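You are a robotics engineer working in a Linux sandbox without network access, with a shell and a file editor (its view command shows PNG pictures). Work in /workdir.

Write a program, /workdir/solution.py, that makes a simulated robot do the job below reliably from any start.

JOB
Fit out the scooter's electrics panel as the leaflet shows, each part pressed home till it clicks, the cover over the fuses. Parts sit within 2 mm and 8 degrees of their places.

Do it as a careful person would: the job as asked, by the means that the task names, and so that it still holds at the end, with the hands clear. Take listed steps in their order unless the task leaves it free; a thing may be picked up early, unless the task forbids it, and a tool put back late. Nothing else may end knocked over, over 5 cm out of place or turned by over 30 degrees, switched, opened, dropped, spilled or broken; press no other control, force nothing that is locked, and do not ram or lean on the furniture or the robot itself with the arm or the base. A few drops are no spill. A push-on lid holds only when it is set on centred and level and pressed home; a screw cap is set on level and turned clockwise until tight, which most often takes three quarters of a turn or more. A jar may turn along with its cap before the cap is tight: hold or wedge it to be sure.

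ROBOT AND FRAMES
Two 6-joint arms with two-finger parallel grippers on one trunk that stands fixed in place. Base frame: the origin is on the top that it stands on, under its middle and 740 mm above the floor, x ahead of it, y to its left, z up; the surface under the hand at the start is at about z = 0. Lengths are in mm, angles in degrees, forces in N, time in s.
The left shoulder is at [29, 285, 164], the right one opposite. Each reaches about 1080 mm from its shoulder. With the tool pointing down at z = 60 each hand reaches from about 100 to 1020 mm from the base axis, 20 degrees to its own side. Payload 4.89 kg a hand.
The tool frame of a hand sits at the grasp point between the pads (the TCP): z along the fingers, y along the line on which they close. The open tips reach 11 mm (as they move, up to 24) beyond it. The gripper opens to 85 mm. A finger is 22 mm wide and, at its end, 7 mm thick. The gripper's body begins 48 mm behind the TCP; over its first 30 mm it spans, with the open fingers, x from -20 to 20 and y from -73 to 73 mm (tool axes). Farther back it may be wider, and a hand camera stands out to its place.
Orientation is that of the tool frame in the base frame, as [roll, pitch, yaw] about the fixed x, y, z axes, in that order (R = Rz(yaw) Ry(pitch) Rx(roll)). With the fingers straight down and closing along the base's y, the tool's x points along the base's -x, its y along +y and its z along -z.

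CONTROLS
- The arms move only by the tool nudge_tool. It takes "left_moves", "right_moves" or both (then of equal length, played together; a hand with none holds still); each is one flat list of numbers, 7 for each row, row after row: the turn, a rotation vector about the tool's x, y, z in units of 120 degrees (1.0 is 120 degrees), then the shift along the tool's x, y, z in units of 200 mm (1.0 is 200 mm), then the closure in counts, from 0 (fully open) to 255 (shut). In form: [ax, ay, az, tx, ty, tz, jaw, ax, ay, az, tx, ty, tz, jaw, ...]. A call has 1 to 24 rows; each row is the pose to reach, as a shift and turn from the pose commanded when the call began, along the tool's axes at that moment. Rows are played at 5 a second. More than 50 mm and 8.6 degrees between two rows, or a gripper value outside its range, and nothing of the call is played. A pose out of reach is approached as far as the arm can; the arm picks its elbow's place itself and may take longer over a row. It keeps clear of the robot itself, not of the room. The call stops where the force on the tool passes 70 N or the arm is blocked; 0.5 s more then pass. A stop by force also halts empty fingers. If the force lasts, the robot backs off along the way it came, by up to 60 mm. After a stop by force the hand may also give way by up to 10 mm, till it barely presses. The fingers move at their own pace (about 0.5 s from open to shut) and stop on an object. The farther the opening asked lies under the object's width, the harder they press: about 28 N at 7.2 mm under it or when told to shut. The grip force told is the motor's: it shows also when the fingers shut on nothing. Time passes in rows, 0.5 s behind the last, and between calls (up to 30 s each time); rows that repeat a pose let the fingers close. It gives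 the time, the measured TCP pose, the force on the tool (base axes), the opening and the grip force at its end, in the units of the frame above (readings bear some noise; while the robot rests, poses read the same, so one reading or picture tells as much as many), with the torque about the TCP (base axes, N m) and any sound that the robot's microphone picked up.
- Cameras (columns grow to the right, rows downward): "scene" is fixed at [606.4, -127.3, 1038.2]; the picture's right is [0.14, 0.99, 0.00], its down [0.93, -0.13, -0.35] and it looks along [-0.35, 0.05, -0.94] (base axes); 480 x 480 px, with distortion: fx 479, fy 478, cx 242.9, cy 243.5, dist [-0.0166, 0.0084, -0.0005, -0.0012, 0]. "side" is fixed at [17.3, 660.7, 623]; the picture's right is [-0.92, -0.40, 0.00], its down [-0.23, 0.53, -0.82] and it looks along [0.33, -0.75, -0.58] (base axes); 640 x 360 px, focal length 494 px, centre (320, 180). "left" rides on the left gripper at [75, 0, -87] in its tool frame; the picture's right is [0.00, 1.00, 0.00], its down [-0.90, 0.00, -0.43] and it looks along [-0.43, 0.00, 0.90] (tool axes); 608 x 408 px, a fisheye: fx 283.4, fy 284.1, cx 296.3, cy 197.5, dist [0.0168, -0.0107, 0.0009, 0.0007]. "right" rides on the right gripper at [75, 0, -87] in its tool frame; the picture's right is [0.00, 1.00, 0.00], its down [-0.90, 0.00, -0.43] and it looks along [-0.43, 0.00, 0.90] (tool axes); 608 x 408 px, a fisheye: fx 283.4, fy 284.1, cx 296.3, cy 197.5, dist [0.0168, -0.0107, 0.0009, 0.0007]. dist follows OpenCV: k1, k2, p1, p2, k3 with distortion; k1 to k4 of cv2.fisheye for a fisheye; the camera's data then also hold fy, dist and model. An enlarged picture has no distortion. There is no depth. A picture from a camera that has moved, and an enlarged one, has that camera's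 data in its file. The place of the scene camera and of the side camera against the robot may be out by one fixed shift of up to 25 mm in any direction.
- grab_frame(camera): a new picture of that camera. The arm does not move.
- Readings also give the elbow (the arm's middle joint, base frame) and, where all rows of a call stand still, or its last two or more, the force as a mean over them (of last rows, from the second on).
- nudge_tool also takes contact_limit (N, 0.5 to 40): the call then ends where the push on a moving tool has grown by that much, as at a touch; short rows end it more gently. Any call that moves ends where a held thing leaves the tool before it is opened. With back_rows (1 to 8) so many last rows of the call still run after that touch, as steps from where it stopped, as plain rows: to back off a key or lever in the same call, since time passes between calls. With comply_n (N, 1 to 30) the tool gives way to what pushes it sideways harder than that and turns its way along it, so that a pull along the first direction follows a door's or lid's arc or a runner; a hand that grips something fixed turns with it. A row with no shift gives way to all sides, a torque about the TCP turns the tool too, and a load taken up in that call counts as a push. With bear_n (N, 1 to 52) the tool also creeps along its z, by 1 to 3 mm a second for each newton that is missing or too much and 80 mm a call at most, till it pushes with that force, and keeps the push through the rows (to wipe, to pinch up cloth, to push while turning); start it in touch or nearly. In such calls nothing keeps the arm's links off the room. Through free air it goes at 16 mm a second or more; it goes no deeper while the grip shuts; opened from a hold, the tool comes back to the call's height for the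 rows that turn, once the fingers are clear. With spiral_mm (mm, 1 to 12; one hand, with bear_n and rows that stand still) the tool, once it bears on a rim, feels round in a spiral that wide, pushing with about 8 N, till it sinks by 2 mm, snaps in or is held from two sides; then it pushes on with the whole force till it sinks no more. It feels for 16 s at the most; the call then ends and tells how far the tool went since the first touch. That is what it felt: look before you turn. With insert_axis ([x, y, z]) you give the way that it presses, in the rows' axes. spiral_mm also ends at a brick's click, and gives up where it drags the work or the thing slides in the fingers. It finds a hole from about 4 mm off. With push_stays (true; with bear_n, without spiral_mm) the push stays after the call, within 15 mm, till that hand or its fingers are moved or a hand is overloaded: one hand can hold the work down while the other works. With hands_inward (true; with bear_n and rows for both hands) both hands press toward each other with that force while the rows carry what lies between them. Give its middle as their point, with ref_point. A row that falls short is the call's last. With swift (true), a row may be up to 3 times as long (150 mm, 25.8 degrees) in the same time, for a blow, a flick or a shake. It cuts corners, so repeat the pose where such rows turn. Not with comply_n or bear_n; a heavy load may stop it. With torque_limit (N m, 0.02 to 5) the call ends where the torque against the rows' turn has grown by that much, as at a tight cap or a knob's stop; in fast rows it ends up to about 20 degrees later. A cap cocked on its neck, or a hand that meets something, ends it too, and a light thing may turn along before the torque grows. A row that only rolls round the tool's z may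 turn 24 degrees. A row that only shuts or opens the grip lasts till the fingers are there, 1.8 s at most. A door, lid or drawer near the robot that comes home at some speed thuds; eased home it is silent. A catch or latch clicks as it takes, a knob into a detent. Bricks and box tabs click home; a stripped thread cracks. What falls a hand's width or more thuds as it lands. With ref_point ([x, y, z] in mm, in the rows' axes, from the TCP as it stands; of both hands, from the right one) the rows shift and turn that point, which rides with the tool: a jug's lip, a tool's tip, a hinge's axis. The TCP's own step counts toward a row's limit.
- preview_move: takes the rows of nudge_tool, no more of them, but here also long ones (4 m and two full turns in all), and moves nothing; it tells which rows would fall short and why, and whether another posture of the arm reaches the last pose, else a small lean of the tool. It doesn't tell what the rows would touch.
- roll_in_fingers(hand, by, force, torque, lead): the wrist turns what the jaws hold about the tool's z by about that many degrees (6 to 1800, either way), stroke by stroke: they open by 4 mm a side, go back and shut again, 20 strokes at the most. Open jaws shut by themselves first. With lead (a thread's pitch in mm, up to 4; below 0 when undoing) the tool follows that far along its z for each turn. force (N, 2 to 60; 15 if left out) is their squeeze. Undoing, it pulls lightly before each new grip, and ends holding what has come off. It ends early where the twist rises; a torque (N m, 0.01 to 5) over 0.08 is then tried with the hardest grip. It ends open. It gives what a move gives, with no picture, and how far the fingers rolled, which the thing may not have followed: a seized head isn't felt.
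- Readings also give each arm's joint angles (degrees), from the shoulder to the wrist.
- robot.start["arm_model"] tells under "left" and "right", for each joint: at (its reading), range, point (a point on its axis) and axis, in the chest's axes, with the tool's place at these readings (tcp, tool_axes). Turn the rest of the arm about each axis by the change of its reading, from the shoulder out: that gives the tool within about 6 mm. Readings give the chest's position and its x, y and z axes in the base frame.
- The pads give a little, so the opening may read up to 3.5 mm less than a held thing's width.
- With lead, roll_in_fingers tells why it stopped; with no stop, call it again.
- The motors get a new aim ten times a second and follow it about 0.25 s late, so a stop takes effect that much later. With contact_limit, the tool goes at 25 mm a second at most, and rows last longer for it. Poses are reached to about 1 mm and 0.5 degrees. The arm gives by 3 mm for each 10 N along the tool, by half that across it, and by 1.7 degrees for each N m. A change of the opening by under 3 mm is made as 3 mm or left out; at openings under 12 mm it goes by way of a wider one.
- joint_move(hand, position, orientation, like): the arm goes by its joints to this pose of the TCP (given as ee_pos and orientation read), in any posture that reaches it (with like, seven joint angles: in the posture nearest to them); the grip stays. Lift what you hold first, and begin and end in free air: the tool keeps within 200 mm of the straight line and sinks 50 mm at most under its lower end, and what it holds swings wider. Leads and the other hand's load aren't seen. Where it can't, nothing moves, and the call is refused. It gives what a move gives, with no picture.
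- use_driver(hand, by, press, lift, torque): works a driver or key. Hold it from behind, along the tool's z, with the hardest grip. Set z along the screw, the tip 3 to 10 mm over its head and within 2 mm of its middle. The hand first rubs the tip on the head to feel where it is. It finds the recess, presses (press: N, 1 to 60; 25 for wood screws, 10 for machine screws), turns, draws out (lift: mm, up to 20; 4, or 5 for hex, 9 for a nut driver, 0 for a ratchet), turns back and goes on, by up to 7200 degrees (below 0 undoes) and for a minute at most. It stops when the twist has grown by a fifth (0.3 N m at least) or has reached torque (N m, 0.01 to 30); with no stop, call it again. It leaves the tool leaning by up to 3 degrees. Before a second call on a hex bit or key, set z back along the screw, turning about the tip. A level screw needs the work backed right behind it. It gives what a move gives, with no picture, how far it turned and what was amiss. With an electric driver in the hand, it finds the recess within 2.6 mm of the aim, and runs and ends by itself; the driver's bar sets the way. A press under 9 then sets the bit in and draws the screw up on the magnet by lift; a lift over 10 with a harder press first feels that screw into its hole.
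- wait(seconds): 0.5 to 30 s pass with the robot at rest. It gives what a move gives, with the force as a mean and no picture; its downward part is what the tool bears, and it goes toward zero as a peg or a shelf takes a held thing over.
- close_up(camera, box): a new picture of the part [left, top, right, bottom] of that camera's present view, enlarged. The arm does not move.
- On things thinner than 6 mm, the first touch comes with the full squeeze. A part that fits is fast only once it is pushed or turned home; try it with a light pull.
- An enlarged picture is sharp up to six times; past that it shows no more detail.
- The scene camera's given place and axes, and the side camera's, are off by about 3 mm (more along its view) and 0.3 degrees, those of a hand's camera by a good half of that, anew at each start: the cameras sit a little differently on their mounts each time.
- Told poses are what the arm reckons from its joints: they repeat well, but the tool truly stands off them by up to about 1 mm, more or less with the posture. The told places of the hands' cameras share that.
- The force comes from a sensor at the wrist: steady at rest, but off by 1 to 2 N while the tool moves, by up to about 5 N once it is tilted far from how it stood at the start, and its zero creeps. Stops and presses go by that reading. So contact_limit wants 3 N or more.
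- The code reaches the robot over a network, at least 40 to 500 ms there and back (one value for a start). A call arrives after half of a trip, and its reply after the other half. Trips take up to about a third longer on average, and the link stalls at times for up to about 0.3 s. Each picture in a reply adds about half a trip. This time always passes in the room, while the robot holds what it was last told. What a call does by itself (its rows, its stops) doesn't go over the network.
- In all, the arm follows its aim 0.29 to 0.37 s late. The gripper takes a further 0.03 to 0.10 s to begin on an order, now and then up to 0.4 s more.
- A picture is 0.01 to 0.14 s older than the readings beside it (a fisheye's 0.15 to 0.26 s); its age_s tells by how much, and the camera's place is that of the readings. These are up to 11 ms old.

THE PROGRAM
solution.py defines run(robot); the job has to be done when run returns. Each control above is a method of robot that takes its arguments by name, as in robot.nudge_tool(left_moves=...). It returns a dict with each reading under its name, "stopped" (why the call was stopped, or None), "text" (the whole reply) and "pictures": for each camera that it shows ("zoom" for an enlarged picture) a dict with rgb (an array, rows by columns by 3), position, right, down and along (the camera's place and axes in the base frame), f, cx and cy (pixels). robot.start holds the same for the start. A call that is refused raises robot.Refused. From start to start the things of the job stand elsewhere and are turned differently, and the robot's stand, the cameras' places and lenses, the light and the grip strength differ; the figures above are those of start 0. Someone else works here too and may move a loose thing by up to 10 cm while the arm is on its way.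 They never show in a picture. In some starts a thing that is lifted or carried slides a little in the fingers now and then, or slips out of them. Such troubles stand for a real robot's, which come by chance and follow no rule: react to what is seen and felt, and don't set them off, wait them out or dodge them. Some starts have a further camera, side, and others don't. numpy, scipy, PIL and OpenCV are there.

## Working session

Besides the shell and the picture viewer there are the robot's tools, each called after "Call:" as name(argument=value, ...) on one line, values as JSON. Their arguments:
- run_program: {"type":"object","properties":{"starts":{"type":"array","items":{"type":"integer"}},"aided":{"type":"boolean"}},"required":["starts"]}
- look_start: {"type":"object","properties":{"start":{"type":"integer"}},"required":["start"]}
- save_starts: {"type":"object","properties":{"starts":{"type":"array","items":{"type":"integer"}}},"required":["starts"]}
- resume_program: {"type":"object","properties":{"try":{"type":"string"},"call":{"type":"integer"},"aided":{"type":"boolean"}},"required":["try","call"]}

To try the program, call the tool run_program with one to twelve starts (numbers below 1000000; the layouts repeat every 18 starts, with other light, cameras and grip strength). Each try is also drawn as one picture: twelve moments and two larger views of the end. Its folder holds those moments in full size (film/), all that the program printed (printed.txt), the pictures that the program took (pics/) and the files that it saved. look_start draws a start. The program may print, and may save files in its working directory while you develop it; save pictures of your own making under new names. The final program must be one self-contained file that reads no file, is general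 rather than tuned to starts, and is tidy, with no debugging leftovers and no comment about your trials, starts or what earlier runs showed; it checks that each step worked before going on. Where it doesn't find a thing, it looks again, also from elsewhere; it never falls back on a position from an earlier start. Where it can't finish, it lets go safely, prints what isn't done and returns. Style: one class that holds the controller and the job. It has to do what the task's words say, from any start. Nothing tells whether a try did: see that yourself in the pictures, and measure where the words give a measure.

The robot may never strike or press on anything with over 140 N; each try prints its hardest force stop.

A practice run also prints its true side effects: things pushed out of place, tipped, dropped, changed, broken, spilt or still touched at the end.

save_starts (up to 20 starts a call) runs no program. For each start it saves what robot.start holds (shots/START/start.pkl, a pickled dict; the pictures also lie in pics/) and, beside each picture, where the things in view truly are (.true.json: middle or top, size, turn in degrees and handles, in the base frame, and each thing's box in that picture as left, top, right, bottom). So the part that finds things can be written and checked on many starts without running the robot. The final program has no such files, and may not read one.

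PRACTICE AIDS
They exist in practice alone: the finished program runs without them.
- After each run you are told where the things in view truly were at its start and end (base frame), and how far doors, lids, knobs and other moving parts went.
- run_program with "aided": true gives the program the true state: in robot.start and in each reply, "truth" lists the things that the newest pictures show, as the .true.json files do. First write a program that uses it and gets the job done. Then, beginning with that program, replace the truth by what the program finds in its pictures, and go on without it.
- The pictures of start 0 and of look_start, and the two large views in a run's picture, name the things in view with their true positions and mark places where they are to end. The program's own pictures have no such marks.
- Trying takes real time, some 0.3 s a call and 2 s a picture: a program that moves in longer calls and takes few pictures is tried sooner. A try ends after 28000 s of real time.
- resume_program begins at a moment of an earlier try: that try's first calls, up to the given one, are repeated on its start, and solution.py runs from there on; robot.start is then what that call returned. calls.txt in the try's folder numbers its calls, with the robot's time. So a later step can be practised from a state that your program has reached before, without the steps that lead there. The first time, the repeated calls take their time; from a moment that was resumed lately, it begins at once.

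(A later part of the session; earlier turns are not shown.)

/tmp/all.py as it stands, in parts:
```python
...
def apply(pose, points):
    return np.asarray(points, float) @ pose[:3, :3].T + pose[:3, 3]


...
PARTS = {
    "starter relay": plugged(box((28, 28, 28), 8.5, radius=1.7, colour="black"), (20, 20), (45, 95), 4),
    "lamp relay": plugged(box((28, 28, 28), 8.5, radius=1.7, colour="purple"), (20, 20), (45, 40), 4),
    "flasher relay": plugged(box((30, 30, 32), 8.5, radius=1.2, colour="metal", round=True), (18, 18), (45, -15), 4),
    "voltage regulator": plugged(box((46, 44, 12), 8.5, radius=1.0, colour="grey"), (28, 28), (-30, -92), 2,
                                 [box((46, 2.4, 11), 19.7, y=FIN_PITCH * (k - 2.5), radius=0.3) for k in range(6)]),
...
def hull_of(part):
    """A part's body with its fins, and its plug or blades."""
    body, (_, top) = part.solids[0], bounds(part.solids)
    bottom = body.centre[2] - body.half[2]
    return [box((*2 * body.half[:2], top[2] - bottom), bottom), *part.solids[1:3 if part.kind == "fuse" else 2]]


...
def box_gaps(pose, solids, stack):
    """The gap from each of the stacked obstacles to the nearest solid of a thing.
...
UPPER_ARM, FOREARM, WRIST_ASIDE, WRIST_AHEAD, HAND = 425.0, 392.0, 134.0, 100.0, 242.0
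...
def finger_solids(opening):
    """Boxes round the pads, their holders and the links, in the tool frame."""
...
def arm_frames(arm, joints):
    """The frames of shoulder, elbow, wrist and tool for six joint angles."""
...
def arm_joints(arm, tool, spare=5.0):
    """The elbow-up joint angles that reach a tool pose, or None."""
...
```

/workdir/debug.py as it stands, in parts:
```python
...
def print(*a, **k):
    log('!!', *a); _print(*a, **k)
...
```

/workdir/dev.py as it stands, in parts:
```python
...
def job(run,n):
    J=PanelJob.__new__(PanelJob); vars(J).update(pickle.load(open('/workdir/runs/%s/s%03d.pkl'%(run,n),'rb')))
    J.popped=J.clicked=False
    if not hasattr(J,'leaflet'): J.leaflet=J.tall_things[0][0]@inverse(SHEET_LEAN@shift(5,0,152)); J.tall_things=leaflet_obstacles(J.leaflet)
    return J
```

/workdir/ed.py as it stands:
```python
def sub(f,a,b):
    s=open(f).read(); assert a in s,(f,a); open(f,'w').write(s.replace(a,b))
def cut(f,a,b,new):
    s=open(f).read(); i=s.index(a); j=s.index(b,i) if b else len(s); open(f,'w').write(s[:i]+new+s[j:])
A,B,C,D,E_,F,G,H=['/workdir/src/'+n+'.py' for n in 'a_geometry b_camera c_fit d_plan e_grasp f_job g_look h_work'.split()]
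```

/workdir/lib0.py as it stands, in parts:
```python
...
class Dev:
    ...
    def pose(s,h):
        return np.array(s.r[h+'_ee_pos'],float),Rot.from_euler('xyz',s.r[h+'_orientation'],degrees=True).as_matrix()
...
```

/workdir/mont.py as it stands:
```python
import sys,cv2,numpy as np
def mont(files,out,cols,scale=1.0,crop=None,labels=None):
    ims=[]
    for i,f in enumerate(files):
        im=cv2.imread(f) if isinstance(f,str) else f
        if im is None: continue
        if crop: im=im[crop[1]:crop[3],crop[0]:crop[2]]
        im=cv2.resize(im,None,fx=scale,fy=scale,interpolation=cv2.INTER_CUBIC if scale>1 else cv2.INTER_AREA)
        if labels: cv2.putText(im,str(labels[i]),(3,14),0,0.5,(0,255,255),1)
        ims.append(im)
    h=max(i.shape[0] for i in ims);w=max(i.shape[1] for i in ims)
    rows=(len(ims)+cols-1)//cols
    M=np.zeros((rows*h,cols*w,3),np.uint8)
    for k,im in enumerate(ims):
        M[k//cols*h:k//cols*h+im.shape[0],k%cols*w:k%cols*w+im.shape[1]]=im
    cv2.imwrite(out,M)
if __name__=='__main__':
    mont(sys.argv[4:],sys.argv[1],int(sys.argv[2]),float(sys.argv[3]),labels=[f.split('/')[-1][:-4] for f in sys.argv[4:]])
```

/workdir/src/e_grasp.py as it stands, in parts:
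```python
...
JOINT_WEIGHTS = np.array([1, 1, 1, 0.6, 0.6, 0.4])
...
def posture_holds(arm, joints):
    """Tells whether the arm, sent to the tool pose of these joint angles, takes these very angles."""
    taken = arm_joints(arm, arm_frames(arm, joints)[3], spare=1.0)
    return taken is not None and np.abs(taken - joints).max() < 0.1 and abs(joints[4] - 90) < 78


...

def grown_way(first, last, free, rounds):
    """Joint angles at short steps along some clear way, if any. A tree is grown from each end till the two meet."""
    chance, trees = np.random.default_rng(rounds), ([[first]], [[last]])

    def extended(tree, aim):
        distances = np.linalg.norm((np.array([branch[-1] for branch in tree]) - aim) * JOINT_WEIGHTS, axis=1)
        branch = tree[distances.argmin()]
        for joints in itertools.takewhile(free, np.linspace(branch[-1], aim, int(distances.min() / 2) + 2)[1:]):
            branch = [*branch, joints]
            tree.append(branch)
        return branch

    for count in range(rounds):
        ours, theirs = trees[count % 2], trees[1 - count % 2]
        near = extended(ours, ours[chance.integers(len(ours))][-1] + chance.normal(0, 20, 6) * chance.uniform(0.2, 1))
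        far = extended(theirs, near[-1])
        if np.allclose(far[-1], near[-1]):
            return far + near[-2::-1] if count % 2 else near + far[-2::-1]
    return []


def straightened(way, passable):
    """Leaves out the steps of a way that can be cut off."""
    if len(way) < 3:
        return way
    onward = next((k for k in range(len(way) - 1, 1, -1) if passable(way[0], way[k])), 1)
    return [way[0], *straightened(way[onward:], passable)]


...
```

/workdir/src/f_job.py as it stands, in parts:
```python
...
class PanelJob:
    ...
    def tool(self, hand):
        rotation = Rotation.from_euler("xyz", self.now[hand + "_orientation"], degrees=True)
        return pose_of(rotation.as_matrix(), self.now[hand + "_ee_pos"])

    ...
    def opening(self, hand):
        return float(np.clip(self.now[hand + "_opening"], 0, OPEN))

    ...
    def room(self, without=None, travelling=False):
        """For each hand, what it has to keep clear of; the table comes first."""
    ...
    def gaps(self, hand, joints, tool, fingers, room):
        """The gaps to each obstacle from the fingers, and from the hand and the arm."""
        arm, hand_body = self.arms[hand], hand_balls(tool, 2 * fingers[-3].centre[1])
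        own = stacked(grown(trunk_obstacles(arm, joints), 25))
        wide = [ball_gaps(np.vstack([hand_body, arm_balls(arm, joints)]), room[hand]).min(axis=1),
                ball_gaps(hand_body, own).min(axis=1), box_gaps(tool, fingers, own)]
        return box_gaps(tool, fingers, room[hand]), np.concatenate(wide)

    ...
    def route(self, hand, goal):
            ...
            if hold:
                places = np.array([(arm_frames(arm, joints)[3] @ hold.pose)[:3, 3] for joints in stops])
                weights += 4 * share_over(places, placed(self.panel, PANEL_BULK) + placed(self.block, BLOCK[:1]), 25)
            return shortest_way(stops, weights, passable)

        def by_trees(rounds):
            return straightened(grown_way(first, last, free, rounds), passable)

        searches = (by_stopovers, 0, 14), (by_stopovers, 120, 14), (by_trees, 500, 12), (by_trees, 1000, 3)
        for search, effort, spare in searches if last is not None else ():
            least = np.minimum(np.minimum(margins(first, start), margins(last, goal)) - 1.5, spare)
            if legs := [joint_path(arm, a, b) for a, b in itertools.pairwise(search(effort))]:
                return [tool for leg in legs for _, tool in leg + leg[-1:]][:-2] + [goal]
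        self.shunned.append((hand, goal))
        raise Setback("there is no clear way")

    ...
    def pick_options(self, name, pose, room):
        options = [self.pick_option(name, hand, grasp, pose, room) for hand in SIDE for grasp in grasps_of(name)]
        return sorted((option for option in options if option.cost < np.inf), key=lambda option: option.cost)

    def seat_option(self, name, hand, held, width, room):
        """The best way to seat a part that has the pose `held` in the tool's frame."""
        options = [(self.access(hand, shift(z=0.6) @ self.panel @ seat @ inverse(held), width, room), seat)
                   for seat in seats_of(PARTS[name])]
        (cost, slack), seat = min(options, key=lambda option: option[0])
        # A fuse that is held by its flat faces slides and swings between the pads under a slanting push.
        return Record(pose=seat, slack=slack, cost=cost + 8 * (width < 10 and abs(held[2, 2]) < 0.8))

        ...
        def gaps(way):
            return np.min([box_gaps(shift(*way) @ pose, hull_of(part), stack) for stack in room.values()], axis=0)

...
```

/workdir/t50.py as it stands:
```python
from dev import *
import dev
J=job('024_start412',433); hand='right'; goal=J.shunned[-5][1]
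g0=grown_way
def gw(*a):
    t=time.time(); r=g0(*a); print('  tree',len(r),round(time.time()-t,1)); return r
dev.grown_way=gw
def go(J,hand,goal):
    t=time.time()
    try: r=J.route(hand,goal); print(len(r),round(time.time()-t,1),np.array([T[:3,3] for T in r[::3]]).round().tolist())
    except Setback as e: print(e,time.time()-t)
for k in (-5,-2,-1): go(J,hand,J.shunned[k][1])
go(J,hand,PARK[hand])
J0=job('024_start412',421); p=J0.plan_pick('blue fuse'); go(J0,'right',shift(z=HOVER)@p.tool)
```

```bash
cd /workdir && cat src/a_geometry.py
```

```text
"""Fits out the scooter's electrics panel. Lengths are in mm, angles in degrees, poses are 4x4 matrices."""
import contextlib
import functools
import itertools
from types import SimpleNamespace as Record

import cv2
import numpy as np
from scipy.sparse.csgraph import dijkstra
from scipy.spatial.transform import Rotation

# ---------------------------------------------------------------- poses


def shift(x=0.0, y=0.0, z=0.0):
    pose = np.eye(4)
    pose[:3, 3] = x, y, z
    return pose


def turn(axis, degrees):
    i, j = {"x": (1, 2), "y": (2, 0), "z": (0, 1)}[axis]
    c, s = np.cos(np.radians(degrees)), np.sin(np.radians(degrees))
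    pose = np.eye(4)
    pose[i, i], pose[i, j], pose[j, i], pose[j, j] = c, -s, s, c
    return pose


def pose_of(rotation, position=(0, 0, 0)):
    pose = np.eye(4)
    pose[:3, :3], pose[:3, 3] = np.asarray(rotation)[:3, :3], position
    return pose


def inverse(pose):
    return pose_of(pose[:3, :3].T, -pose[:3, :3].T @ pose[:3, 3])


def apply(pose, points):
    return np.asarray(points, float) @ pose[:3, :3].T + pose[:3, 3]


def rotation_vector(pose):
    return Rotation.from_matrix(pose[:3, :3]).as_rotvec(degrees=True)


def spin(vector):
    return pose_of(Rotation.from_rotvec(vector, degrees=True).as_matrix())


def about(point, motion):
    """The turn `motion`, made round `point`."""
    return shift(*point) @ motion @ shift(*-np.asarray(point, float))


def apart(a, b):
    """Distance and angle between two poses."""
    cosine = (np.trace(a[:3, :3].T @ b[:3, :3]) - 1) / 2
    return np.linalg.norm(a[:3, 3] - b[:3, 3]), np.degrees(np.arccos(np.clip(cosine, -1, 1)))


def between(a, b, share):
    pose = a @ spin(rotation_vector(inverse(a) @ b) * share)
    pose[:3, 3] = a[:3, 3] + share * (b[:3, 3] - a[:3, 3])
    return pose


def unit(vectors):
    vectors = np.asarray(vectors, float)
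    return vectors / (np.linalg.norm(vectors, axis=-1, keepdims=True) + 1e-12)


def bearing(vector):
    return np.degrees(np.arctan2(vector[1], vector[0]))


def wrapped(degrees, period=360.0):
    return (degrees + period / 2) % period - period / 2


# ---------------------------------------------------------------- the things

CORNERS = np.array(list(itertools.product((-1, 1), repeat=3)))


def box(size, bottom=0.0, x=0.0, y=0.0, radius=0.0, colour=None, round=False, hollow=False):
    """An upright box (or cylinder) with rounded edges, in the frame of the thing that it belongs to."""
    half = np.array(size, float) / 2
    return Record(centre=np.array([x, y, bottom + half[2]]), half=half, radius=radius, colour=colour, round=round,
                  hollow=hollow)


def plugged(body, plug, seat, ways, fins=()):
    return Record(kind="unit", solids=[body, box((*plug, 8.5), radius=0.5, colour="black"), *fins], socket=plug,
                  seat=seat, ways=ways)


def fuse(colour, y):
    blades = [box((5.1, 0.8, 6.5), x=x) for x in (-4.6, 4.6)]
    return Record(kind="fuse", solids=[box((19.1, 5.2, 13), 6.5, radius=0.7, colour=colour), *blades],
                  socket=(19.1, 5.2), seat=(-35, y), ways=2)


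FIN_PITCH = 8.28
# The parts in the leaflet's order. A part's frame lies under its middle and has the panel's axes once it is fitted;
# `seat` is its place on the panel and `ways` tells in how many turns it fits there.
PARTS = {
    "starter relay": plugged(box((28, 28, 28), 8.5, radius=1.7, colour="black"), (20, 20), (45, 95), 4),
    "lamp relay": plugged(box((28, 28, 28), 8.5, radius=1.7, colour="purple"), (20, 20), (45, 40), 4),
    "flasher relay": plugged(box((30, 30, 32), 8.5, radius=1.2, colour="metal", round=True), (18, 18), (45, -15), 4),
    "voltage regulator": plugged(box((46, 44, 12), 8.5, radius=1.0, colour="grey"), (28, 28), (-30, -92), 2,
                                 [box((46, 2.4, 11), 19.7, y=FIN_PITCH * (k - 2.5), radius=0.3) for k in range(6)]),
    "ignition unit": plugged(box((40, 56, 22), 8.5, radius=1.9, colour="teal"), (24, 40), (45, -85), 2),
    "diode pack": plugged(box((16, 22, 20), 8.5, radius=1.6, colour="white"), (10, 16), (-35, -35), 2),
    "green fuse": fuse("green", -1),
    "yellow fuse": fuse("yellow", 23),
    "blue fuse": fuse("blue", 47),
    "red fuse": fuse("red", 71),
    "orange fuse": fuse("orange", 95),
    "fuse cover": Record(kind="cover", solids=[box((33, 115, 24), radius=0.5, colour="black"), box((28, 110, 0))],
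                         socket=None, seat=(-35, 47), ways=2),
}
LETTERING = box((18, 54, 0), 24)
PANEL_TOP, SOCKET_DEPTH = 24.6, 8.0
SOCKETS = [box((part.socket[0] + 6.8, part.socket[1] + 6.8, SOCKET_DEPTH), PANEL_TOP, *part.seat, hollow=True)
           for part in PARTS.values() if part.socket]
LABELS = [box((9, 18, 0), PANEL_TOP + 0.2, -66, part.seat[1], colour=part.solids[0].colour)
          for part in PARTS.values() if part.kind == "fuse"]
RIMS = [box(np.where(axis, 3.4, 2 * socket.half), PANEL_TOP, *(socket.centre + side * axis * (socket.half - 1.7))[:2])
        for socket in SOCKETS for axis in np.eye(3)[:2] for side in (-1, 1)]
PINS = [box((4.1, 1.3, 0), PANEL_TOP + 0.3, *np.add(part.seat, np.multiply(part.socket, quarter)))
        for part in PARTS.values() if part.kind == "unit" for quarter in itertools.product((-0.25, 0.25), repeat=2)]
PANEL = [box((153, 255, PANEL_TOP), x=2.5, radius=2.6), *SOCKETS, *LABELS, *PINS]
PANEL_FACE = box((153, 255, 0), PANEL_TOP, x=2.5)
PANEL_BULK = [box((153, 255, PANEL_TOP - 10), 10, x=2.5), box((120, 307, 10), x=1), box((80, 42, 24), x=37, y=148)]
BLOCK = [box((44, 160, 4.8), radius=0.5, colour="brown"),
         *(box((29.8, 15.6, 6.2), 4.8, y=32.1 * k) for k in range(-2, 3))]
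SHEET, SHEET_FOOT = box((2, 420, 303)), box((3, 426, 45))
SHEET_LEAN = turn("y", 29.2)


def placed(pose, solids):
    """Obstacles (pose of the middle, half size, radius) for solids of a thing at `pose`."""
    return [(pose @ shift(*solid.centre), solid.half, 0.0) for solid in solids]


def hull_of(part):
    """A part's body with its fins, and its plug or blades."""
    body, (_, top) = part.solids[0], bounds(part.solids)
    bottom = body.centre[2] - body.half[2]
    return [box((*2 * body.half[:2], top[2] - bottom), bottom), *part.solids[1:3 if part.kind == "fuse" else 2]]


def leaflet_obstacles(pose):
    """The sheet above its foot, and its stand.

    `pose` lies in the middle of the sheet's lower edge, with x pointing away from its reader.
    """
    return [(pose @ SHEET_LEAN @ shift(5, 0, 172), np.array([8.0, 220, 136]), 0.0),
            (pose @ shift(140, 0, 70), np.array([55.0, 220, 70]), 0.0)]


TABLE = [(shift(400, 0, -50), np.array([1000.0, 1000, 50]), 0.2)]
POST = [(shift(0, 0, 10), np.array([0.0, 0, 20]), 50.0), (shift(-15, 0, 87), np.array([90.0, 27, 11]), 0.0),
        (shift(0, 0, 90) @ turn("y", -13) @ shift(0, 0, 400), np.array([0.0, 0, 400]), 22.0)]


def bounds(solids, pose=np.eye(4)):
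    """The least and the greatest coordinates of a thing."""
    centres = apply(pose, [solid.centre for solid in solids])
    half = np.array([solid.half for solid in solids]) @ np.abs(pose[:3, :3].T)
    return (centres - half).min(axis=0), (centres + half).max(axis=0)


def grown(obstacles, margin):
    return [(pose, half, radius + margin) for pose, half, radius in obstacles]


def widened(obstacles, margin):
    """Upright obstacles with a margin at their sides alone, since a part may have to be taken off their tops."""
    return [(pose, half + [margin, margin, 0], radius + 0.2) for pose, half, radius in obstacles]


def stacked(obstacles):
    poses, half, radius = (np.array(column) for column in zip(*obstacles))
    return Record(poses=poses, half=half, radius=radius)


def ball_gaps(balls, stack):
    """The distance of each of the stacked obstacles from each of the balls (rows of x, y, z, radius)."""
    over = np.abs((balls[:, :3] - stack.poses[:, None, :3, 3]) @ stack.poses[:, :3, :3]) - stack.half[:, None]
    gaps = np.linalg.norm(np.maximum(over, 0), axis=2) + np.minimum(over.max(axis=2), 0)
    return gaps - balls[:, 3] - stack.radius[:, None]


def box_gaps(pose, solids, stack):
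    """The gap from each of the stacked obstacles to the nearest solid of a thing.

    It is taken along the best separating axis, or from the solids' corners where the obstacle is round.
    """
    local = inverse(pose) @ stack.poses
    theirs = local[:, :3, :3].transpose(0, 2, 1)
    ours = np.broadcast_to(np.eye(3), theirs.shape)
    axes = unit(np.hstack([ours, theirs, np.cross(ours[:, :, None], theirs[:, None]).reshape(-1, 9, 3) + 1e-6]))
    centres, half = np.array([solid.centre for solid in solids]), np.array([solid.half for solid in solids])
    gaps = (np.abs(axes @ (local[:, :3, 3:] - centres.T)) - np.abs(axes) @ half.T
            - np.abs(axes @ local[:, :3, :3]) @ stack.half[:, :, None]).max(axis=1).min(axis=1) - stack.radius
    blunt = stack.radius > 25
    if blunt.any():
        corners = apply(pose, (centres[:, None] + half[:, None] * CORNERS).reshape(-1, 3))
        round_ones = Record(poses=stack.poses[blunt], half=stack.half[blunt], radius=stack.radius[blunt])
        gaps[blunt] = ball_gaps(np.pad(corners, ((0, 0), (0, 1))), round_ones).min(axis=1)
    return gaps


def lattice(solid, spacing):
    """Points on the surface of a solid's box."""
    axes = [np.linspace(-half, half, int(np.ceil(2 * half / spacing)) + 1) for half in solid.half]
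    points = np.array(list(itertools.product(*axes)))
    return points[(np.abs(points) > solid.half - 1e-6).any(axis=1)] + solid.centre


# ---------------------------------------------------------------- the arms

SIDE = {"left": 1, "right": -1}
DOWN = pose_of(np.diag([-1.0, 1.0, -1.0]))
CAMERA = np.array([75.0, 0.0, -87.0])
UPPER_ARM, FOREARM, WRIST_ASIDE, WRIST_AHEAD, HAND = 425.0, 392.0, 134.0, 100.0, 242.0
PAD_WIDTH, PAD_THICKNESS, PAD_LENGTH, OPEN = 22.0, 6.6, 37.5, 85.0


def tip_reach(opening):
    """How far the finger tips lie beyond the TCP."""
    return np.sqrt(57.5 ** 2 - (opening / 2 - 5.65) ** 2) - 33.0


def finger_solids(opening):
    """Boxes round the pads, their holders and the links, in the tool frame."""
    tip, solids = tip_reach(opening), []
    for side in (-1, 1):
        inner = side * opening / 2
        solids += [box((PAD_WIDTH, PAD_THICKNESS, PAD_LENGTH), tip - PAD_LENGTH, y=inner + side * PAD_THICKNESS / 2),
                   box((15, 7, 36), tip - 42.5, y=inner + side * 10),
                   box((30, 34, 22), tip - 61, y=inner + side * 17)]
    return solids


def hand_blinds(tool, opening):
    """What a hand hides from its own camera."""
    return placed(tool, finger_solids(opening) + [box((40, 146, 45), -93)])


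@functools.cache
def finger_sweep(width, slack):
    """The room that the fingers take from a hold on `width` till they are `slack` wider."""
    return finger_solids(width) + finger_solids(width + slack)


def hand_balls(tool, opening):
    """Balls that cover the hand behind its fingers, with its camera."""
    reach = 46 + opening / 8
    balls = [(0, y, z, 20) for y in np.linspace(-reach, reach, 7) for z in (-62, -80)]
    balls += [(0, 0, z, 39) for z in np.arange(-112, -245, -22)] + [(0, 0, -HAND - 25, 45)]
    balls += [(81, y, -99, 20) for y in (-5, 5)] + [(52, 0, -116, 12)]
    balls = np.array(balls + [(-44, y, z, 16) for y in (-6, 6) for z in (-87, -108)], float)
    return np.column_stack([apply(tool, balls[:, :3]), balls[:, 3]])


def arm_frames(arm, joints):
    """The frames of shoulder, elbow, wrist and tool for six joint angles."""
    side = arm.side
    shoulder = shift(*arm.shoulder) @ turn("z", -side * joints[0]) @ turn("y", joints[1])
    elbow = shoulder @ shift(z=UPPER_ARM) @ turn("y", joints[2])
    wrist = elbow @ shift(z=FOREARM) @ turn("y", -joints[3])
    tool = (wrist @ shift(WRIST_AHEAD, -side * WRIST_ASIDE) @ turn("x", side * (joints[4] - 90))
            @ turn("z", side * joints[5]) @ DOWN @ shift(z=HAND))
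    return shoulder, elbow, wrist, tool


def arm_joints(arm, tool, spare=5.0):
    """The elbow-up joint angles that reach a tool pose, or None."""
    centre = apply(tool, [0, 0, -HAND]) - arm.shoulder
    radius = np.hypot(*centre[:2])
    if radius < WRIST_ASIDE + 40:
        return None
    heading = bearing(centre) + arm.side * np.degrees(np.arcsin(WRIST_ASIDE / radius))
    rest = turn("z", -heading) @ tool @ DOWN
    pitch = np.degrees(np.arctan2(rest[0, 2], rest[2, 2]))
    roll = -np.degrees(np.arcsin(np.clip(rest[1, 2], -1, 1)))
    twist = np.degrees(np.arctan2(rest[1, 0], rest[1, 1]))
    ahead = np.sqrt(radius ** 2 - WRIST_ASIDE ** 2) - WRIST_AHEAD * np.cos(np.radians(pitch))
    up = centre[2] + WRIST_AHEAD * np.sin(np.radians(pitch))
    cosine = (ahead ** 2 + up ** 2 - UPPER_ARM ** 2 - FOREARM ** 2) / (2 * UPPER_ARM * FOREARM)
    if abs(cosine) > 0.93:
        return None
    bend = np.arccos(cosine)
    lean = np.degrees(np.arctan2(ahead, up) - np.arctan2(FOREARM * np.sin(bend), UPPER_ARM + FOREARM * cosine))
    joints = np.array([-arm.side * heading, lean, np.degrees(bend), lean + np.degrees(bend) - pitch,
                       90 + arm.side * roll, arm.side * twist])
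    if (joints < arm.limits[:, 0] + spare).any() or (joints > arm.limits[:, 1] - spare).any():
        return None
    return joints


def arm_balls(arm, joints):
    """Balls that cover the forearm and the wrist."""
    _, elbow, wrist, _ = arm_frames(arm, joints)
    aside = -arm.side
    forearm = apply(elbow, [(0, aside * 7, z) for z in np.linspace(0, FOREARM, 9)])
    housings = apply(wrist, [(0, aside * y, 0) for y in (-20, 30, 80, 134)]
                     + [(x, aside * WRIST_ASIDE, 0) for x in (-25, 50, 100)])
    return np.column_stack([np.vstack([forearm, housings]), [62] + [45] * 15])


def trunk_obstacles(arm, joints):
    """The base, shoulder and upper arm."""
    shoulder = arm_frames(arm, joints)[0]
    return [(shift(*arm.shoulder) @ shift(z=-85), np.array([0.0, 0, 80]), 72.0),
            (shoulder @ shift(y=-arm.side * 75), np.array([0.0, 85, 0]), 62.0),
            (shoulder @ shift(0, -arm.side * 138, UPPER_ARM / 2), np.array([0.0, 0, UPPER_ARM / 2]), 56.0)]


def limb_obstacles(arm, joints):
    """The forearm, wrist and hand."""
    _, elbow, wrist, tool = arm_frames(arm, joints)
    return [(elbow @ shift(z=FOREARM / 2), np.array([0.0, 0, FOREARM / 2]), 60.0),
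            (wrist @ shift(40, -arm.side * 60), np.array([60.0, 75, 0]), 50.0),
            (tool @ shift(20, 0, -130), np.array([50.0, 40, 120]), 35.0)]


def arm_of(start, hand):
    model = start["arm_model"][hand]
    return Record(side=SIDE[hand], shoulder=np.add(model["point"][0], start["chest position"]),
                  limits=np.delete(np.array(model["range"], float), 2, axis=0))
```

```bash
cd /workdir && export OMP_NUM_THREADS=1 && cat > t52.py <<'EOF'
from dev import *
import dev
J=job('024_start412',433); hand='right'
print(J.tool(hand).round(2), J.joints(hand), J.hold.name, J.opening(hand))
arm=J.arms[hand]; room=J.room(travelling=True); fingers=finger_solids(J.opening(hand)); hold=J.hold
def margins(joints, tool):
    carried = [box_gaps(tool @ hold.pose, hull_of(PARTS[hold.name]), room[hand])]
    return np.concatenate([*J.gaps(hand, joints, tool, fingers, room), *carried])
first=J.joints(hand); start=J.tool(hand)
m=margins(first,start); print(np.sort(m)[:10], np.argsort(m)[:10], len(room[hand].radius))
def grown2(first,last,free,rounds,seed,mode):
    chance, trees = np.random.default_rng(seed), ([[first]], [[last]])
    def extended(tree, aim):
        distances = np.linalg.norm((np.array([branch[-1] for branch in tree]) - aim) * JOINT_WEIGHTS, axis=1)
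        branch = tree[distances.argmin()]
        for joints in itertools.takewhile(free, np.linspace(branch[-1], aim, int(distances.min() / 2) + 2)[1:]):
            branch = [*branch, joints]
            tree.append(branch)
        return branch
    for count in range(rounds):
        if mode>=2: k=int(len(trees[1])<len(trees[0]))
        else: k=count%2
        ours, theirs = trees[k], trees[1 - k]
        if mode%2==0: aim=ours[chance.integers(len(ours))][-1] + chance.normal(0, 20, 6) * chance.uniform(0.2, 1)
        else: aim=ours[chance.integers(len(ours))][-1] + chance.normal(0, 20, 6) * chance.uniform(0, 1,6)**2
        near = extended(ours, aim)
        far = extended(theirs, near[-1])
        if np.allclose(far[-1], near[-1]):
            return count
    return -1
for spare in (12,3):
  for k in (-5,-2):
    goal=J.shunned[k][1]; last=arm_joints(arm,goal,spare=1.0)
    least = np.minimum(np.minimum(margins(first, start), margins(last, goal)) - 1.5, spare)
    def free(joints):
        return posture_holds(arm, joints) and (margins(joints, arm_frames(arm, joints)[3]) >= least).all()
    for mode in range(4):
        t=time.time(); print(spare,k,mode,[grown2(first,last,free,1500,s,mode) for s in range(3)],round(time.time()-t),flush=True)
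EOF
timeout 560 python t52.py
```

```text
[[   0.36   -0.69    0.63   54.2 ]
 [  -0.35   -0.72   -0.6  -245.8 ]
 [   0.87   -0.01   -0.5   103.  ]
 [   0.      0.      0.      1.  ]] [ 94.2  -0.1 136.9  84.9 125.6 -24. ] blue fuse 18.8
[33.75 45.4  47.28 52.48 52.95 64.32 67.35 75.44 76.39 80.48] [119 115 129 185  53 116 130 126 127 132] 63
12 -5 0 [-1, 186, 1467] 21
12 -5 1 [1301, 1078, -1] 19
12 -5 2 [1088, 151, -1] 18
12 -5 3 [-1, 711, -1] 19
12 -2 0 [569, -1, -1] 22
12 -2 1 [-1, -1, -1] 22
12 -2 2 [-1, 431, -1] 19
12 -2 3 [-1, 320, 974] 14
3 -5 0 [245, 259, -1] 14
3 -5 1 [443, 597, 818] 9
3 -5 2 [933, 76, 880] 11
3 -5 3 [865, 373, 1089] 11
3 -2 0 [-1, 77, 1177] 17
3 -2 1 [-1, 211, 818] 13
3 -2 2 [179, 793, 847] 11
3 -2 3 [969, 347, 935] 11
```

```bash
cd /workdir && export OMP_NUM_THREADS=1 && cat > t53.py <<'EOF'
from dev import *
J0=job('024_start412',421); name='blue fuse'
room=J0.room(name); opts=J0.pick_options(name,J0.loose[name].pose,room)
print(J0.loose[name].pose.round(2))
for o in opts[:40]:
    j=arm_joints(J0.arms[o.hand],o.tool)
    print(o.hand,round(o.cost,2),j.round(),apply(o.tool,[0,0,-HAND]).round(), round(J0.seat_option(name,o.hand,o.held,o.grasp.width,room).cost,1))
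print(len(opts))
EOF
python t53.py; cat ed.py
```

```text
[[  -0.69   -0.     -0.73   78.52]
 [  -0.73    0.      0.69 -267.21]
 [   0.      1.     -0.      2.6 ]
 [   0.      0.      0.      1.  ]]
right 1.57 [ 94.  14. 142. 103. 126. -25.] [ -95. -103.  143.] inf
right 1.62 [ 94.  14. 141. 103. 126. -24.] [ -98. -100.  143.] 1.0
right 1.78 [ 93.  13. 142. 104. 126. -25.] [ -92. -106.  143.] inf
right 2.68 [ 94.  13. 141. 103. 126. -25.] [ -96. -102.  144.] inf
right 2.89 [ 93.  13. 142. 103. 126. -25.] [ -93. -105.  144.] inf
5
def sub(f,a,b):
    s=open(f).read(); assert a in s,(f,a); open(f,'w').write(s.replace(a,b))
def cut(f,a,b,new):
    s=open(f).read(); i=s.index(a); j=s.index(b,i) if b else len(s); open(f,'w').write(s[:i]+new+s[j:])
A,B,C,D,E_,F,G,H=['/workdir/src/'+n+'.py' for n in 'a_geometry b_camera c_fit d_plan e_grasp f_job g_look h_work'.split()]
```

```bash
cd /workdir && export OMP_NUM_THREADS=1 && python - <<'EOF'
from ed import *
cut(E_,'def grown_way','def straightened','''def grown_way(first, last, free, rounds):
    """Joint angles at short steps along some clear way, if any. A tree is grown from each end till the two meet."""
    chance = np.random.default_rng(rounds)
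    trees = [Record(tips=np.array([end]), branches=[[end]]) for end in (first, last)]

    def extended(tree, aim):
        distances = np.linalg.norm((tree.tips - aim) * JOINT_WEIGHTS, axis=1)
        branch = tree.branches[distances.argmin()]
        for joints in itertools.takewhile(free, np.linspace(branch[-1], aim, int(distances.min() / 2) + 2)[1:]):
            branch, tree.tips = [*branch, joints], np.vstack([tree.tips, joints])
            tree.branches.append(branch)
        return branch

    for _ in range(rounds):
        ours, theirs = sorted(trees, key=lambda tree: len(tree.tips))
        near = extended(ours, chance.choice(ours.tips) + chance.normal(0, 20, 6) * chance.uniform(0.2, 1))
        far = extended(theirs, near[-1])
        if np.allclose(far[-1], near[-1]):
            return near + far[-2::-1] if ours is trees[0] else far + near[-2::-1]
    return []


''')
sub(F,'(by_trees, 500, 12), (by_trees, 1000, 3)','(by_trees, 1000, 12), (by_trees, 3000, 4)')
EOF
python t50.py
```

```text
  tree 0 5.2
  tree 118 1.6
32 11.4 [[62.0, -253.0, 94.0], [80.0, -275.0, 68.0], [90.0, -259.0, 64.0], [111.0, -192.0, 76.0], [134.0, -128.0, 85.0], [160.0, -67.0, 92.0], [189.0, -8.0, 97.0], [219.0, 46.0, 99.0], [250.0, 97.0, 99.0], [282.0, 142.0, 97.0], [314.0, 183.0, 93.0]]
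  tree 151 1.5
34 7.0 [[84.0, -253.0, 101.0], [158.0, -293.0, 97.0], [178.0, -301.0, 96.0], [181.0, -268.0, 94.0], [185.0, -234.0, 93.0], [188.0, -198.0, 91.0], [192.0, -161.0, 91.0], [196.0, -122.0, 91.0], [200.0, -82.0, 93.0], [205.0, -42.0, 96.0], [208.0, -14.0, 98.0], [200.0, 20.0, 79.0]]
  tree 0 5.5
  tree 181 3.3
37 13.5 [[92.0, -252.0, 118.0], [190.0, -275.0, 159.0], [215.0, -287.0, 160.0], [206.0, -283.0, 127.0], [206.0, -252.0, 94.0], [223.0, -199.0, 72.0], [257.0, -133.0, 75.0], [304.0, -70.0, 108.0], [351.0, -19.0, 170.0], [386.0, 11.0, 253.0], [370.0, 18.0, 250.0], [290.0, 9.0, 158.0], [200.0, -20.0, 79.0]]
  tree 118 1.3
28 5.6 [[83.0, -256.0, 97.0], [132.0, -289.0, 87.0], [156.0, -278.0, 109.0], [186.0, -275.0, 136.0], [218.0, -280.0, 169.0], [251.0, -294.0, 207.0], [279.0, -317.0, 248.0], [294.0, -336.0, 278.0], [317.0, -318.0, 366.0], [310.0, -300.0, 470.0]]
  tree 127 0.9
21 3.5 [[362.0, -286.0, 307.0], [361.0, -195.0, 296.0], [324.0, -160.0, 260.0], [232.0, -196.0, 181.0], [162.0, -274.0, 118.0], [109.0, -253.0, 116.0], [72.0, -249.0, 100.0]]
```

```bash
cd /workdir && export OMP_NUM_THREADS=1 && ./build.sh final && awk 'length>120' solution.py | head; python unused.py; (timeout 500 python fake.py 3 > o1.txt 2>&1 &  timeout 500 python fake.py 14 > o2.txt 2>&1; wait); tail -5 o1.txt o2.txt; ./build.sh; wc -l solution.py; cat build.sh; cat debug.py | head -130
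```

```text
2027 solution.py
unused method __init__
unused fn run
['__init__']
2152 solution.py
2152 solution.py
#!/bin/bash
cd /workdir; cat src/[a-h]_*.py > solution.py; [ "$1" = final ] || cat debug.py >> solution.py; python -m py_compile solution.py && wc -l solution.py


# ================= development logging (not part of the final program)
import os, pickle, re, time, traceback
np.set_printoptions(precision=2, suppress=True, linewidth=200, legacy='1.25')
LOG = open('log.txt', 'w'); COUNT = [0, 0]; JOB = [None]
def log(*a): _print('[%d %.0f]' % (COUNT[1], JOB[0].now['t']), re.sub(r'array|\s+(?=[\s\]])|(?<=\[)\s+', '', ' '.join(map(str, a))) if a[0] != 'CRASH' else a[1], file=LOG, flush=True)
def tilt_of(T): return round(np.degrees(np.arccos(min(1, -T[2, 2]))))
def snap(v, items, tag):
    im = v.rgb[..., ::-1].copy()
    for solids, pose, bl in items:
        if pose is not None:
            for p in outline(v, solids, pose, bl).pixels: cv2.circle(im, tuple(np.round(p * 16).astype(int)), 14, (0, 255, 0), -1, cv2.LINE_AA, 4)
    cv2.imwrite('d%03d_%s.jpg' % (COUNT[1], tag.replace(' ', '_')), im)
def keep(s): pickle.dump({k: v for k, v in vars(s).items() if k not in ('robot', 'last', 'lenses', 'now')} | {'now': {k: v for k, v in s.now.items() if k != 'pictures'}}, open('s%03d.pkl' % COUNT[1], 'wb'))
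def wrap(name):
    def deco(f):
        old = getattr(PanelJob, name); setattr(PanelJob, name, lambda s, *a, **k: f(s, lambda *b, **c: old(s, *b, **c), *a, **k))
    return deco
@wrap('call')
def _(s, old, control, **k):
    JOB[0] = s; COUNT[1] += 1; r = old(control, **k)
    extra = [l for l in r['text'].split('\n') if not l.startswith(('left', 'right', 't:', 'chest'))]
    if control == 'preview_move' or r.get('stopped') or any('heard' in l for l in extra): log('  reply', r.get('stopped'), [l for l in extra if 'heard' in l or not r.get('stopped')])
    if getattr(s, 'verbose', 0) and control == 'nudge_tool':
        h = 'left' if 'left_moves' in k else 'right'; log('    ', np.array(r[h + '_ee_pos']), 'F', np.array(r[h + '_wrist_force']), 'op', r[h + '_opening'])
    return r
@wrap('view')
def _(s, old, hand, p):
    v = s.last = old(hand, p); v.tool = s.tool(hand); v.hand = hand; v.opening = s.opening(hand)
    pickle.dump(Record(**{**vars(v), 'rgb': cv2.imencode('.png', v.rgb)[1]}), open('v%03d.pkl' % COUNT[1], 'wb')); return v
@wrap('calibrate')
def _(s, old, hand): old(hand); log('mount', hand, s.mounts[hand])
@wrap('survey')
def _(s, old):
    old(); log('SURVEY panel', s.panel[:3, 3], round(bearing(s.panel[:3, 0]), 2), 'block', s.block[:2, 3], 'leaf', s.tall_things[0][0][:3, 3], 'edges', np.array(s.edges), 'missing', [n for n in PARTS if n not in s.loose])
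_recognise = recognise; SEEN = []
def recognise(view, chart, part, *a, **k):
    r = _recognise(view, chart, part, *a, **k); SEEN.append(([n for n, p in PARTS.items() if p is part][0], r)); return r
_fit = fit; FITS = [None]
def fit(*a, **k): FITS[0] = _fit(*a, **k); return FITS[0]
@wrap('identify')
def _(s, old, hand, names, point, radius, *a):
    SEEN.clear(); ok = old(hand, names, point, radius, *a); R = sorted(SEEN, key=lambda x: -x[1].score); n, r = R[0]
    log('identify', ok, point[:2].round(), round(radius), [(m, round(x.score, 2)) for m, x in R[:2]], r.pose is not None and (r.pose[:3, 3].round(1), r.pose[2, 2].round(1), round(r.share, 2)))
    snap(s.last, [(PARTS[n].solids, r.pose, ())], 'id ' + n); return ok
@wrap('advance')
def _(s, old, name): keep(s); old(name)
@wrap('inspect')
def _(s, old, name):
    P = s.loose[name].pose; old(name); log('inspected', name, np.array(apart(P, s.loose[name].pose)))
@wrap('find')
def _(s, old, name): log('FIND', name); old(name)
@wrap('route')
def _(s, old, hand, goal):
    t = time.process_time(); r = old(hand, goal); t = time.process_time() - t
    if t > 2: log('slow route %.1fs' % t, len(r))
    return r
@wrap('plan_pick')
def _(s, old, name):
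    t = time.process_time(); p = old(name)
    log('PLAN', name, p and (p.hand, 'direct' if p.direct else 'relay', 'tilt', tilt_of(p.tool), 'camera', 'top' if p.tool[2, 0] > 0 else 'low', 'w', float(p.grasp.width), 'slack', p.slack, round(p.total, 1)), '%.1fs' % (time.process_time() - t)); return p
@wrap('track')
def _(s, old, hand, name):
    P = s.loose[name].pose
    try: old(hand, name)
    except Setback:
        log('track FAILED'); snap(s.last, [(PARTS[name].solids, P, ())], 'gone ' + name); raise
    r = s.loose[name]; log('track', r.pose[:3, 3], 'moved', np.array(apart(P, r.pose)), 'score %.2f edges %.2f' % (r.score, getattr(r, 'edges', -1)), 'up', r.pose[2, :3]); snap(s.last, [(PARTS[name].solids, r.pose, ())], 'at ' + name)
@wrap('set_jaws')
def _(s, old, hand, o):
    old(hand, o)
    if o == 0: log('shut', s.opening(hand), s.now[hand + '_grip_force'], 'F', np.array(s.now[hand + '_wrist_force']))
@wrap('measure_hold')
def _(s, old, *a, **k):
    H = s.hold.pose; ok = old(*a, **k); c = PARTS[s.hold.name].solids[0].centre
    r = _fit([s.last], PARTS[s.hold.name].solids, s.tool(s.hold.hand) @ s.hold.pose, [0] * 6, reach=1)
    log('hold', apply(s.hold.pose, c) - apply(H, c), rotation_vector(s.hold.pose @ inverse(H)), 'score %.2f share %.2f' % (r.score, r.share), 'tilt', tilt_of(s.tool(s.hold.hand)), 'camera', 'top' if s.tool(s.hold.hand)[2, 0] > 0 else 'low')
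    snap(s.last, [(PARTS[s.hold.name].solids, s.tool(s.hold.hand) @ s.hold.pose, ())], 'hold ' + s.hold.name); return ok
@wrap('measure_panel')
def _(s, old):
    P = old(); log('panel off', P[:3, 3] - s.panel[:3, 3], round(bearing(P[:3, 0]), 2))
    snap(s.last, [(PARTS[s.hold.name].solids, s.tool(s.hold.hand) @ s.hold.pose, ()), (PANEL, P, ())], 'panel ' + s.hold.name)
    return P
@wrap('seen_in_seat')
def _(s, old, hand, name, least):
    r = old(hand, name, least); f = FITS[0]; log('SEAT', name, r, 'score %.2f share %.2f' % (f.score, f.share), 'off', (inverse(s.panel @ s.fitted[name]) @ f.pose)[:3, 3])
    snap(s.last, [(PARTS[name].solids, f.pose, ())], 'seat ' + name); return r
@wrap('press')
def _(s, old, hand, goal, *a, **k):
    log('press to', goal[:3, 3], 'F', np.array(s.now[hand + '_wrist_force'])); s.verbose = 1
    try: r = old(hand, goal, *a, **k)
    finally: s.verbose = 0
    log('PRESSED', s.hold and s.hold.name, r); return r
@wrap('drag')
def _(s, old, name):
    log('DRAG', name, s.loose[name].pose[:3, 3]); s.verbose = 1
    try: old(name)
    finally: s.verbose = 0
@wrap('lay_down')
def _(s, old, *a):
    n = s.hold.name; old(*a); log('laid', n, s.loose[n].pose[:3, 3] if n in s.loose else None)
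_pinpoint = pinpoint
def pinpoint(views, part, point, *a):
    t = time.process_time(); r = _pinpoint(views, part, point, *a); s = JOB[0]; name = [n for n, p in PARTS.items() if p is part][0]
    tr = [x for x in s.now.get('truth', []) if x.get('name') == name]; lo, hi = bounds(part.solids); mid = apply(r.pose, (lo + hi) / 2)
    log('PINPOINT', name, 'asked', point.round(), 'at', mid.round(1), 'panel', apply(inverse(s.panel), mid).round(), 'up', r.pose[2, :3], 'score %.2f edges %.2f share %.2f' % (r.score, r.edges, r.share), tr and ('TRUE', tr[0]['centre'], tr[0]['tilt']), '%.0fs' % (time.process_time() - t))
    for k, v in enumerate(views): snap(v, [(part.solids, r.pose, ())], 'pin%d %s' % (k, name))
    pickle.dump(dict(views=[Record(**{**{k: x for k, x in vars(v).items() if k != 'tones'}, 'rgb': cv2.imencode('.png', v.rgb)[1]}) for v in views], name=name, point=point, args=a, truth=tr), open('p%03d.pkl' % COUNT[1], 'wb')); keep(s)
    return r
@wrap('push_home')
def _(s, old, name, seat): log('PUSH HOME', name); r = old(name, seat); log('home', r); return r
@wrap('plan_drag')
def _(s, old, name):
    t = time.process_time(); p = old(name); log('drag plan', p and (p.hand, 'top' if p.on_top else 'side', 'tilt', tilt_of(p.tool), 'way', p.way, 'cost %.1f total %.1f' % (p.cost, p.total)), '%.0fs' % (time.process_time() - t)); return p
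@wrap('review')
def _(s, old): log('REVIEW'); old(); log('reviewed', list(s.fitted))
_print = print
def print(*a, **k):
    log('!!', *a); _print(*a, **k)
_run = run
def run(robot):
    try: _run(robot)
    except Exception: log('CRASH', traceback.format_exc()); _print('CRASH', traceback.format_exc()[-600:])
    log('END cpu %.0f' % time.process_time())tail: option used in invalid context -- 5
```

```bash
cd /workdir && tail -n 6 o1.txt; echo; tail -n 6 o2.txt; cp -r src src_v5
```

```text
3 79s sim692 |sta l*15v l45^>45v|lam l*15^ l45v>45^|fla l*45^ l45^>45v|vol r0^>0^|ign r0^>0^|dio l*30v l30^>60v|gre l*0^ r60^>30v|yel r60^>30v|blu DRAG^ r*30v r60^>30v|red l*0^ r60^>30v|ora l*15v r60^>30v|cov l0^>0^

14 39s sim513 |sta r30v>60^|lam l*0^ l45^>45v|fla l60^>30v|vol r0^>0^|ign r30v>30v|dio l*30^ l60^>30v|gre r60^>30v|yel l60^>30v|blu r*0^ r60^>30v|red r*0^ r60^>30v|ora r45v>45^|cov l0^>0^
```

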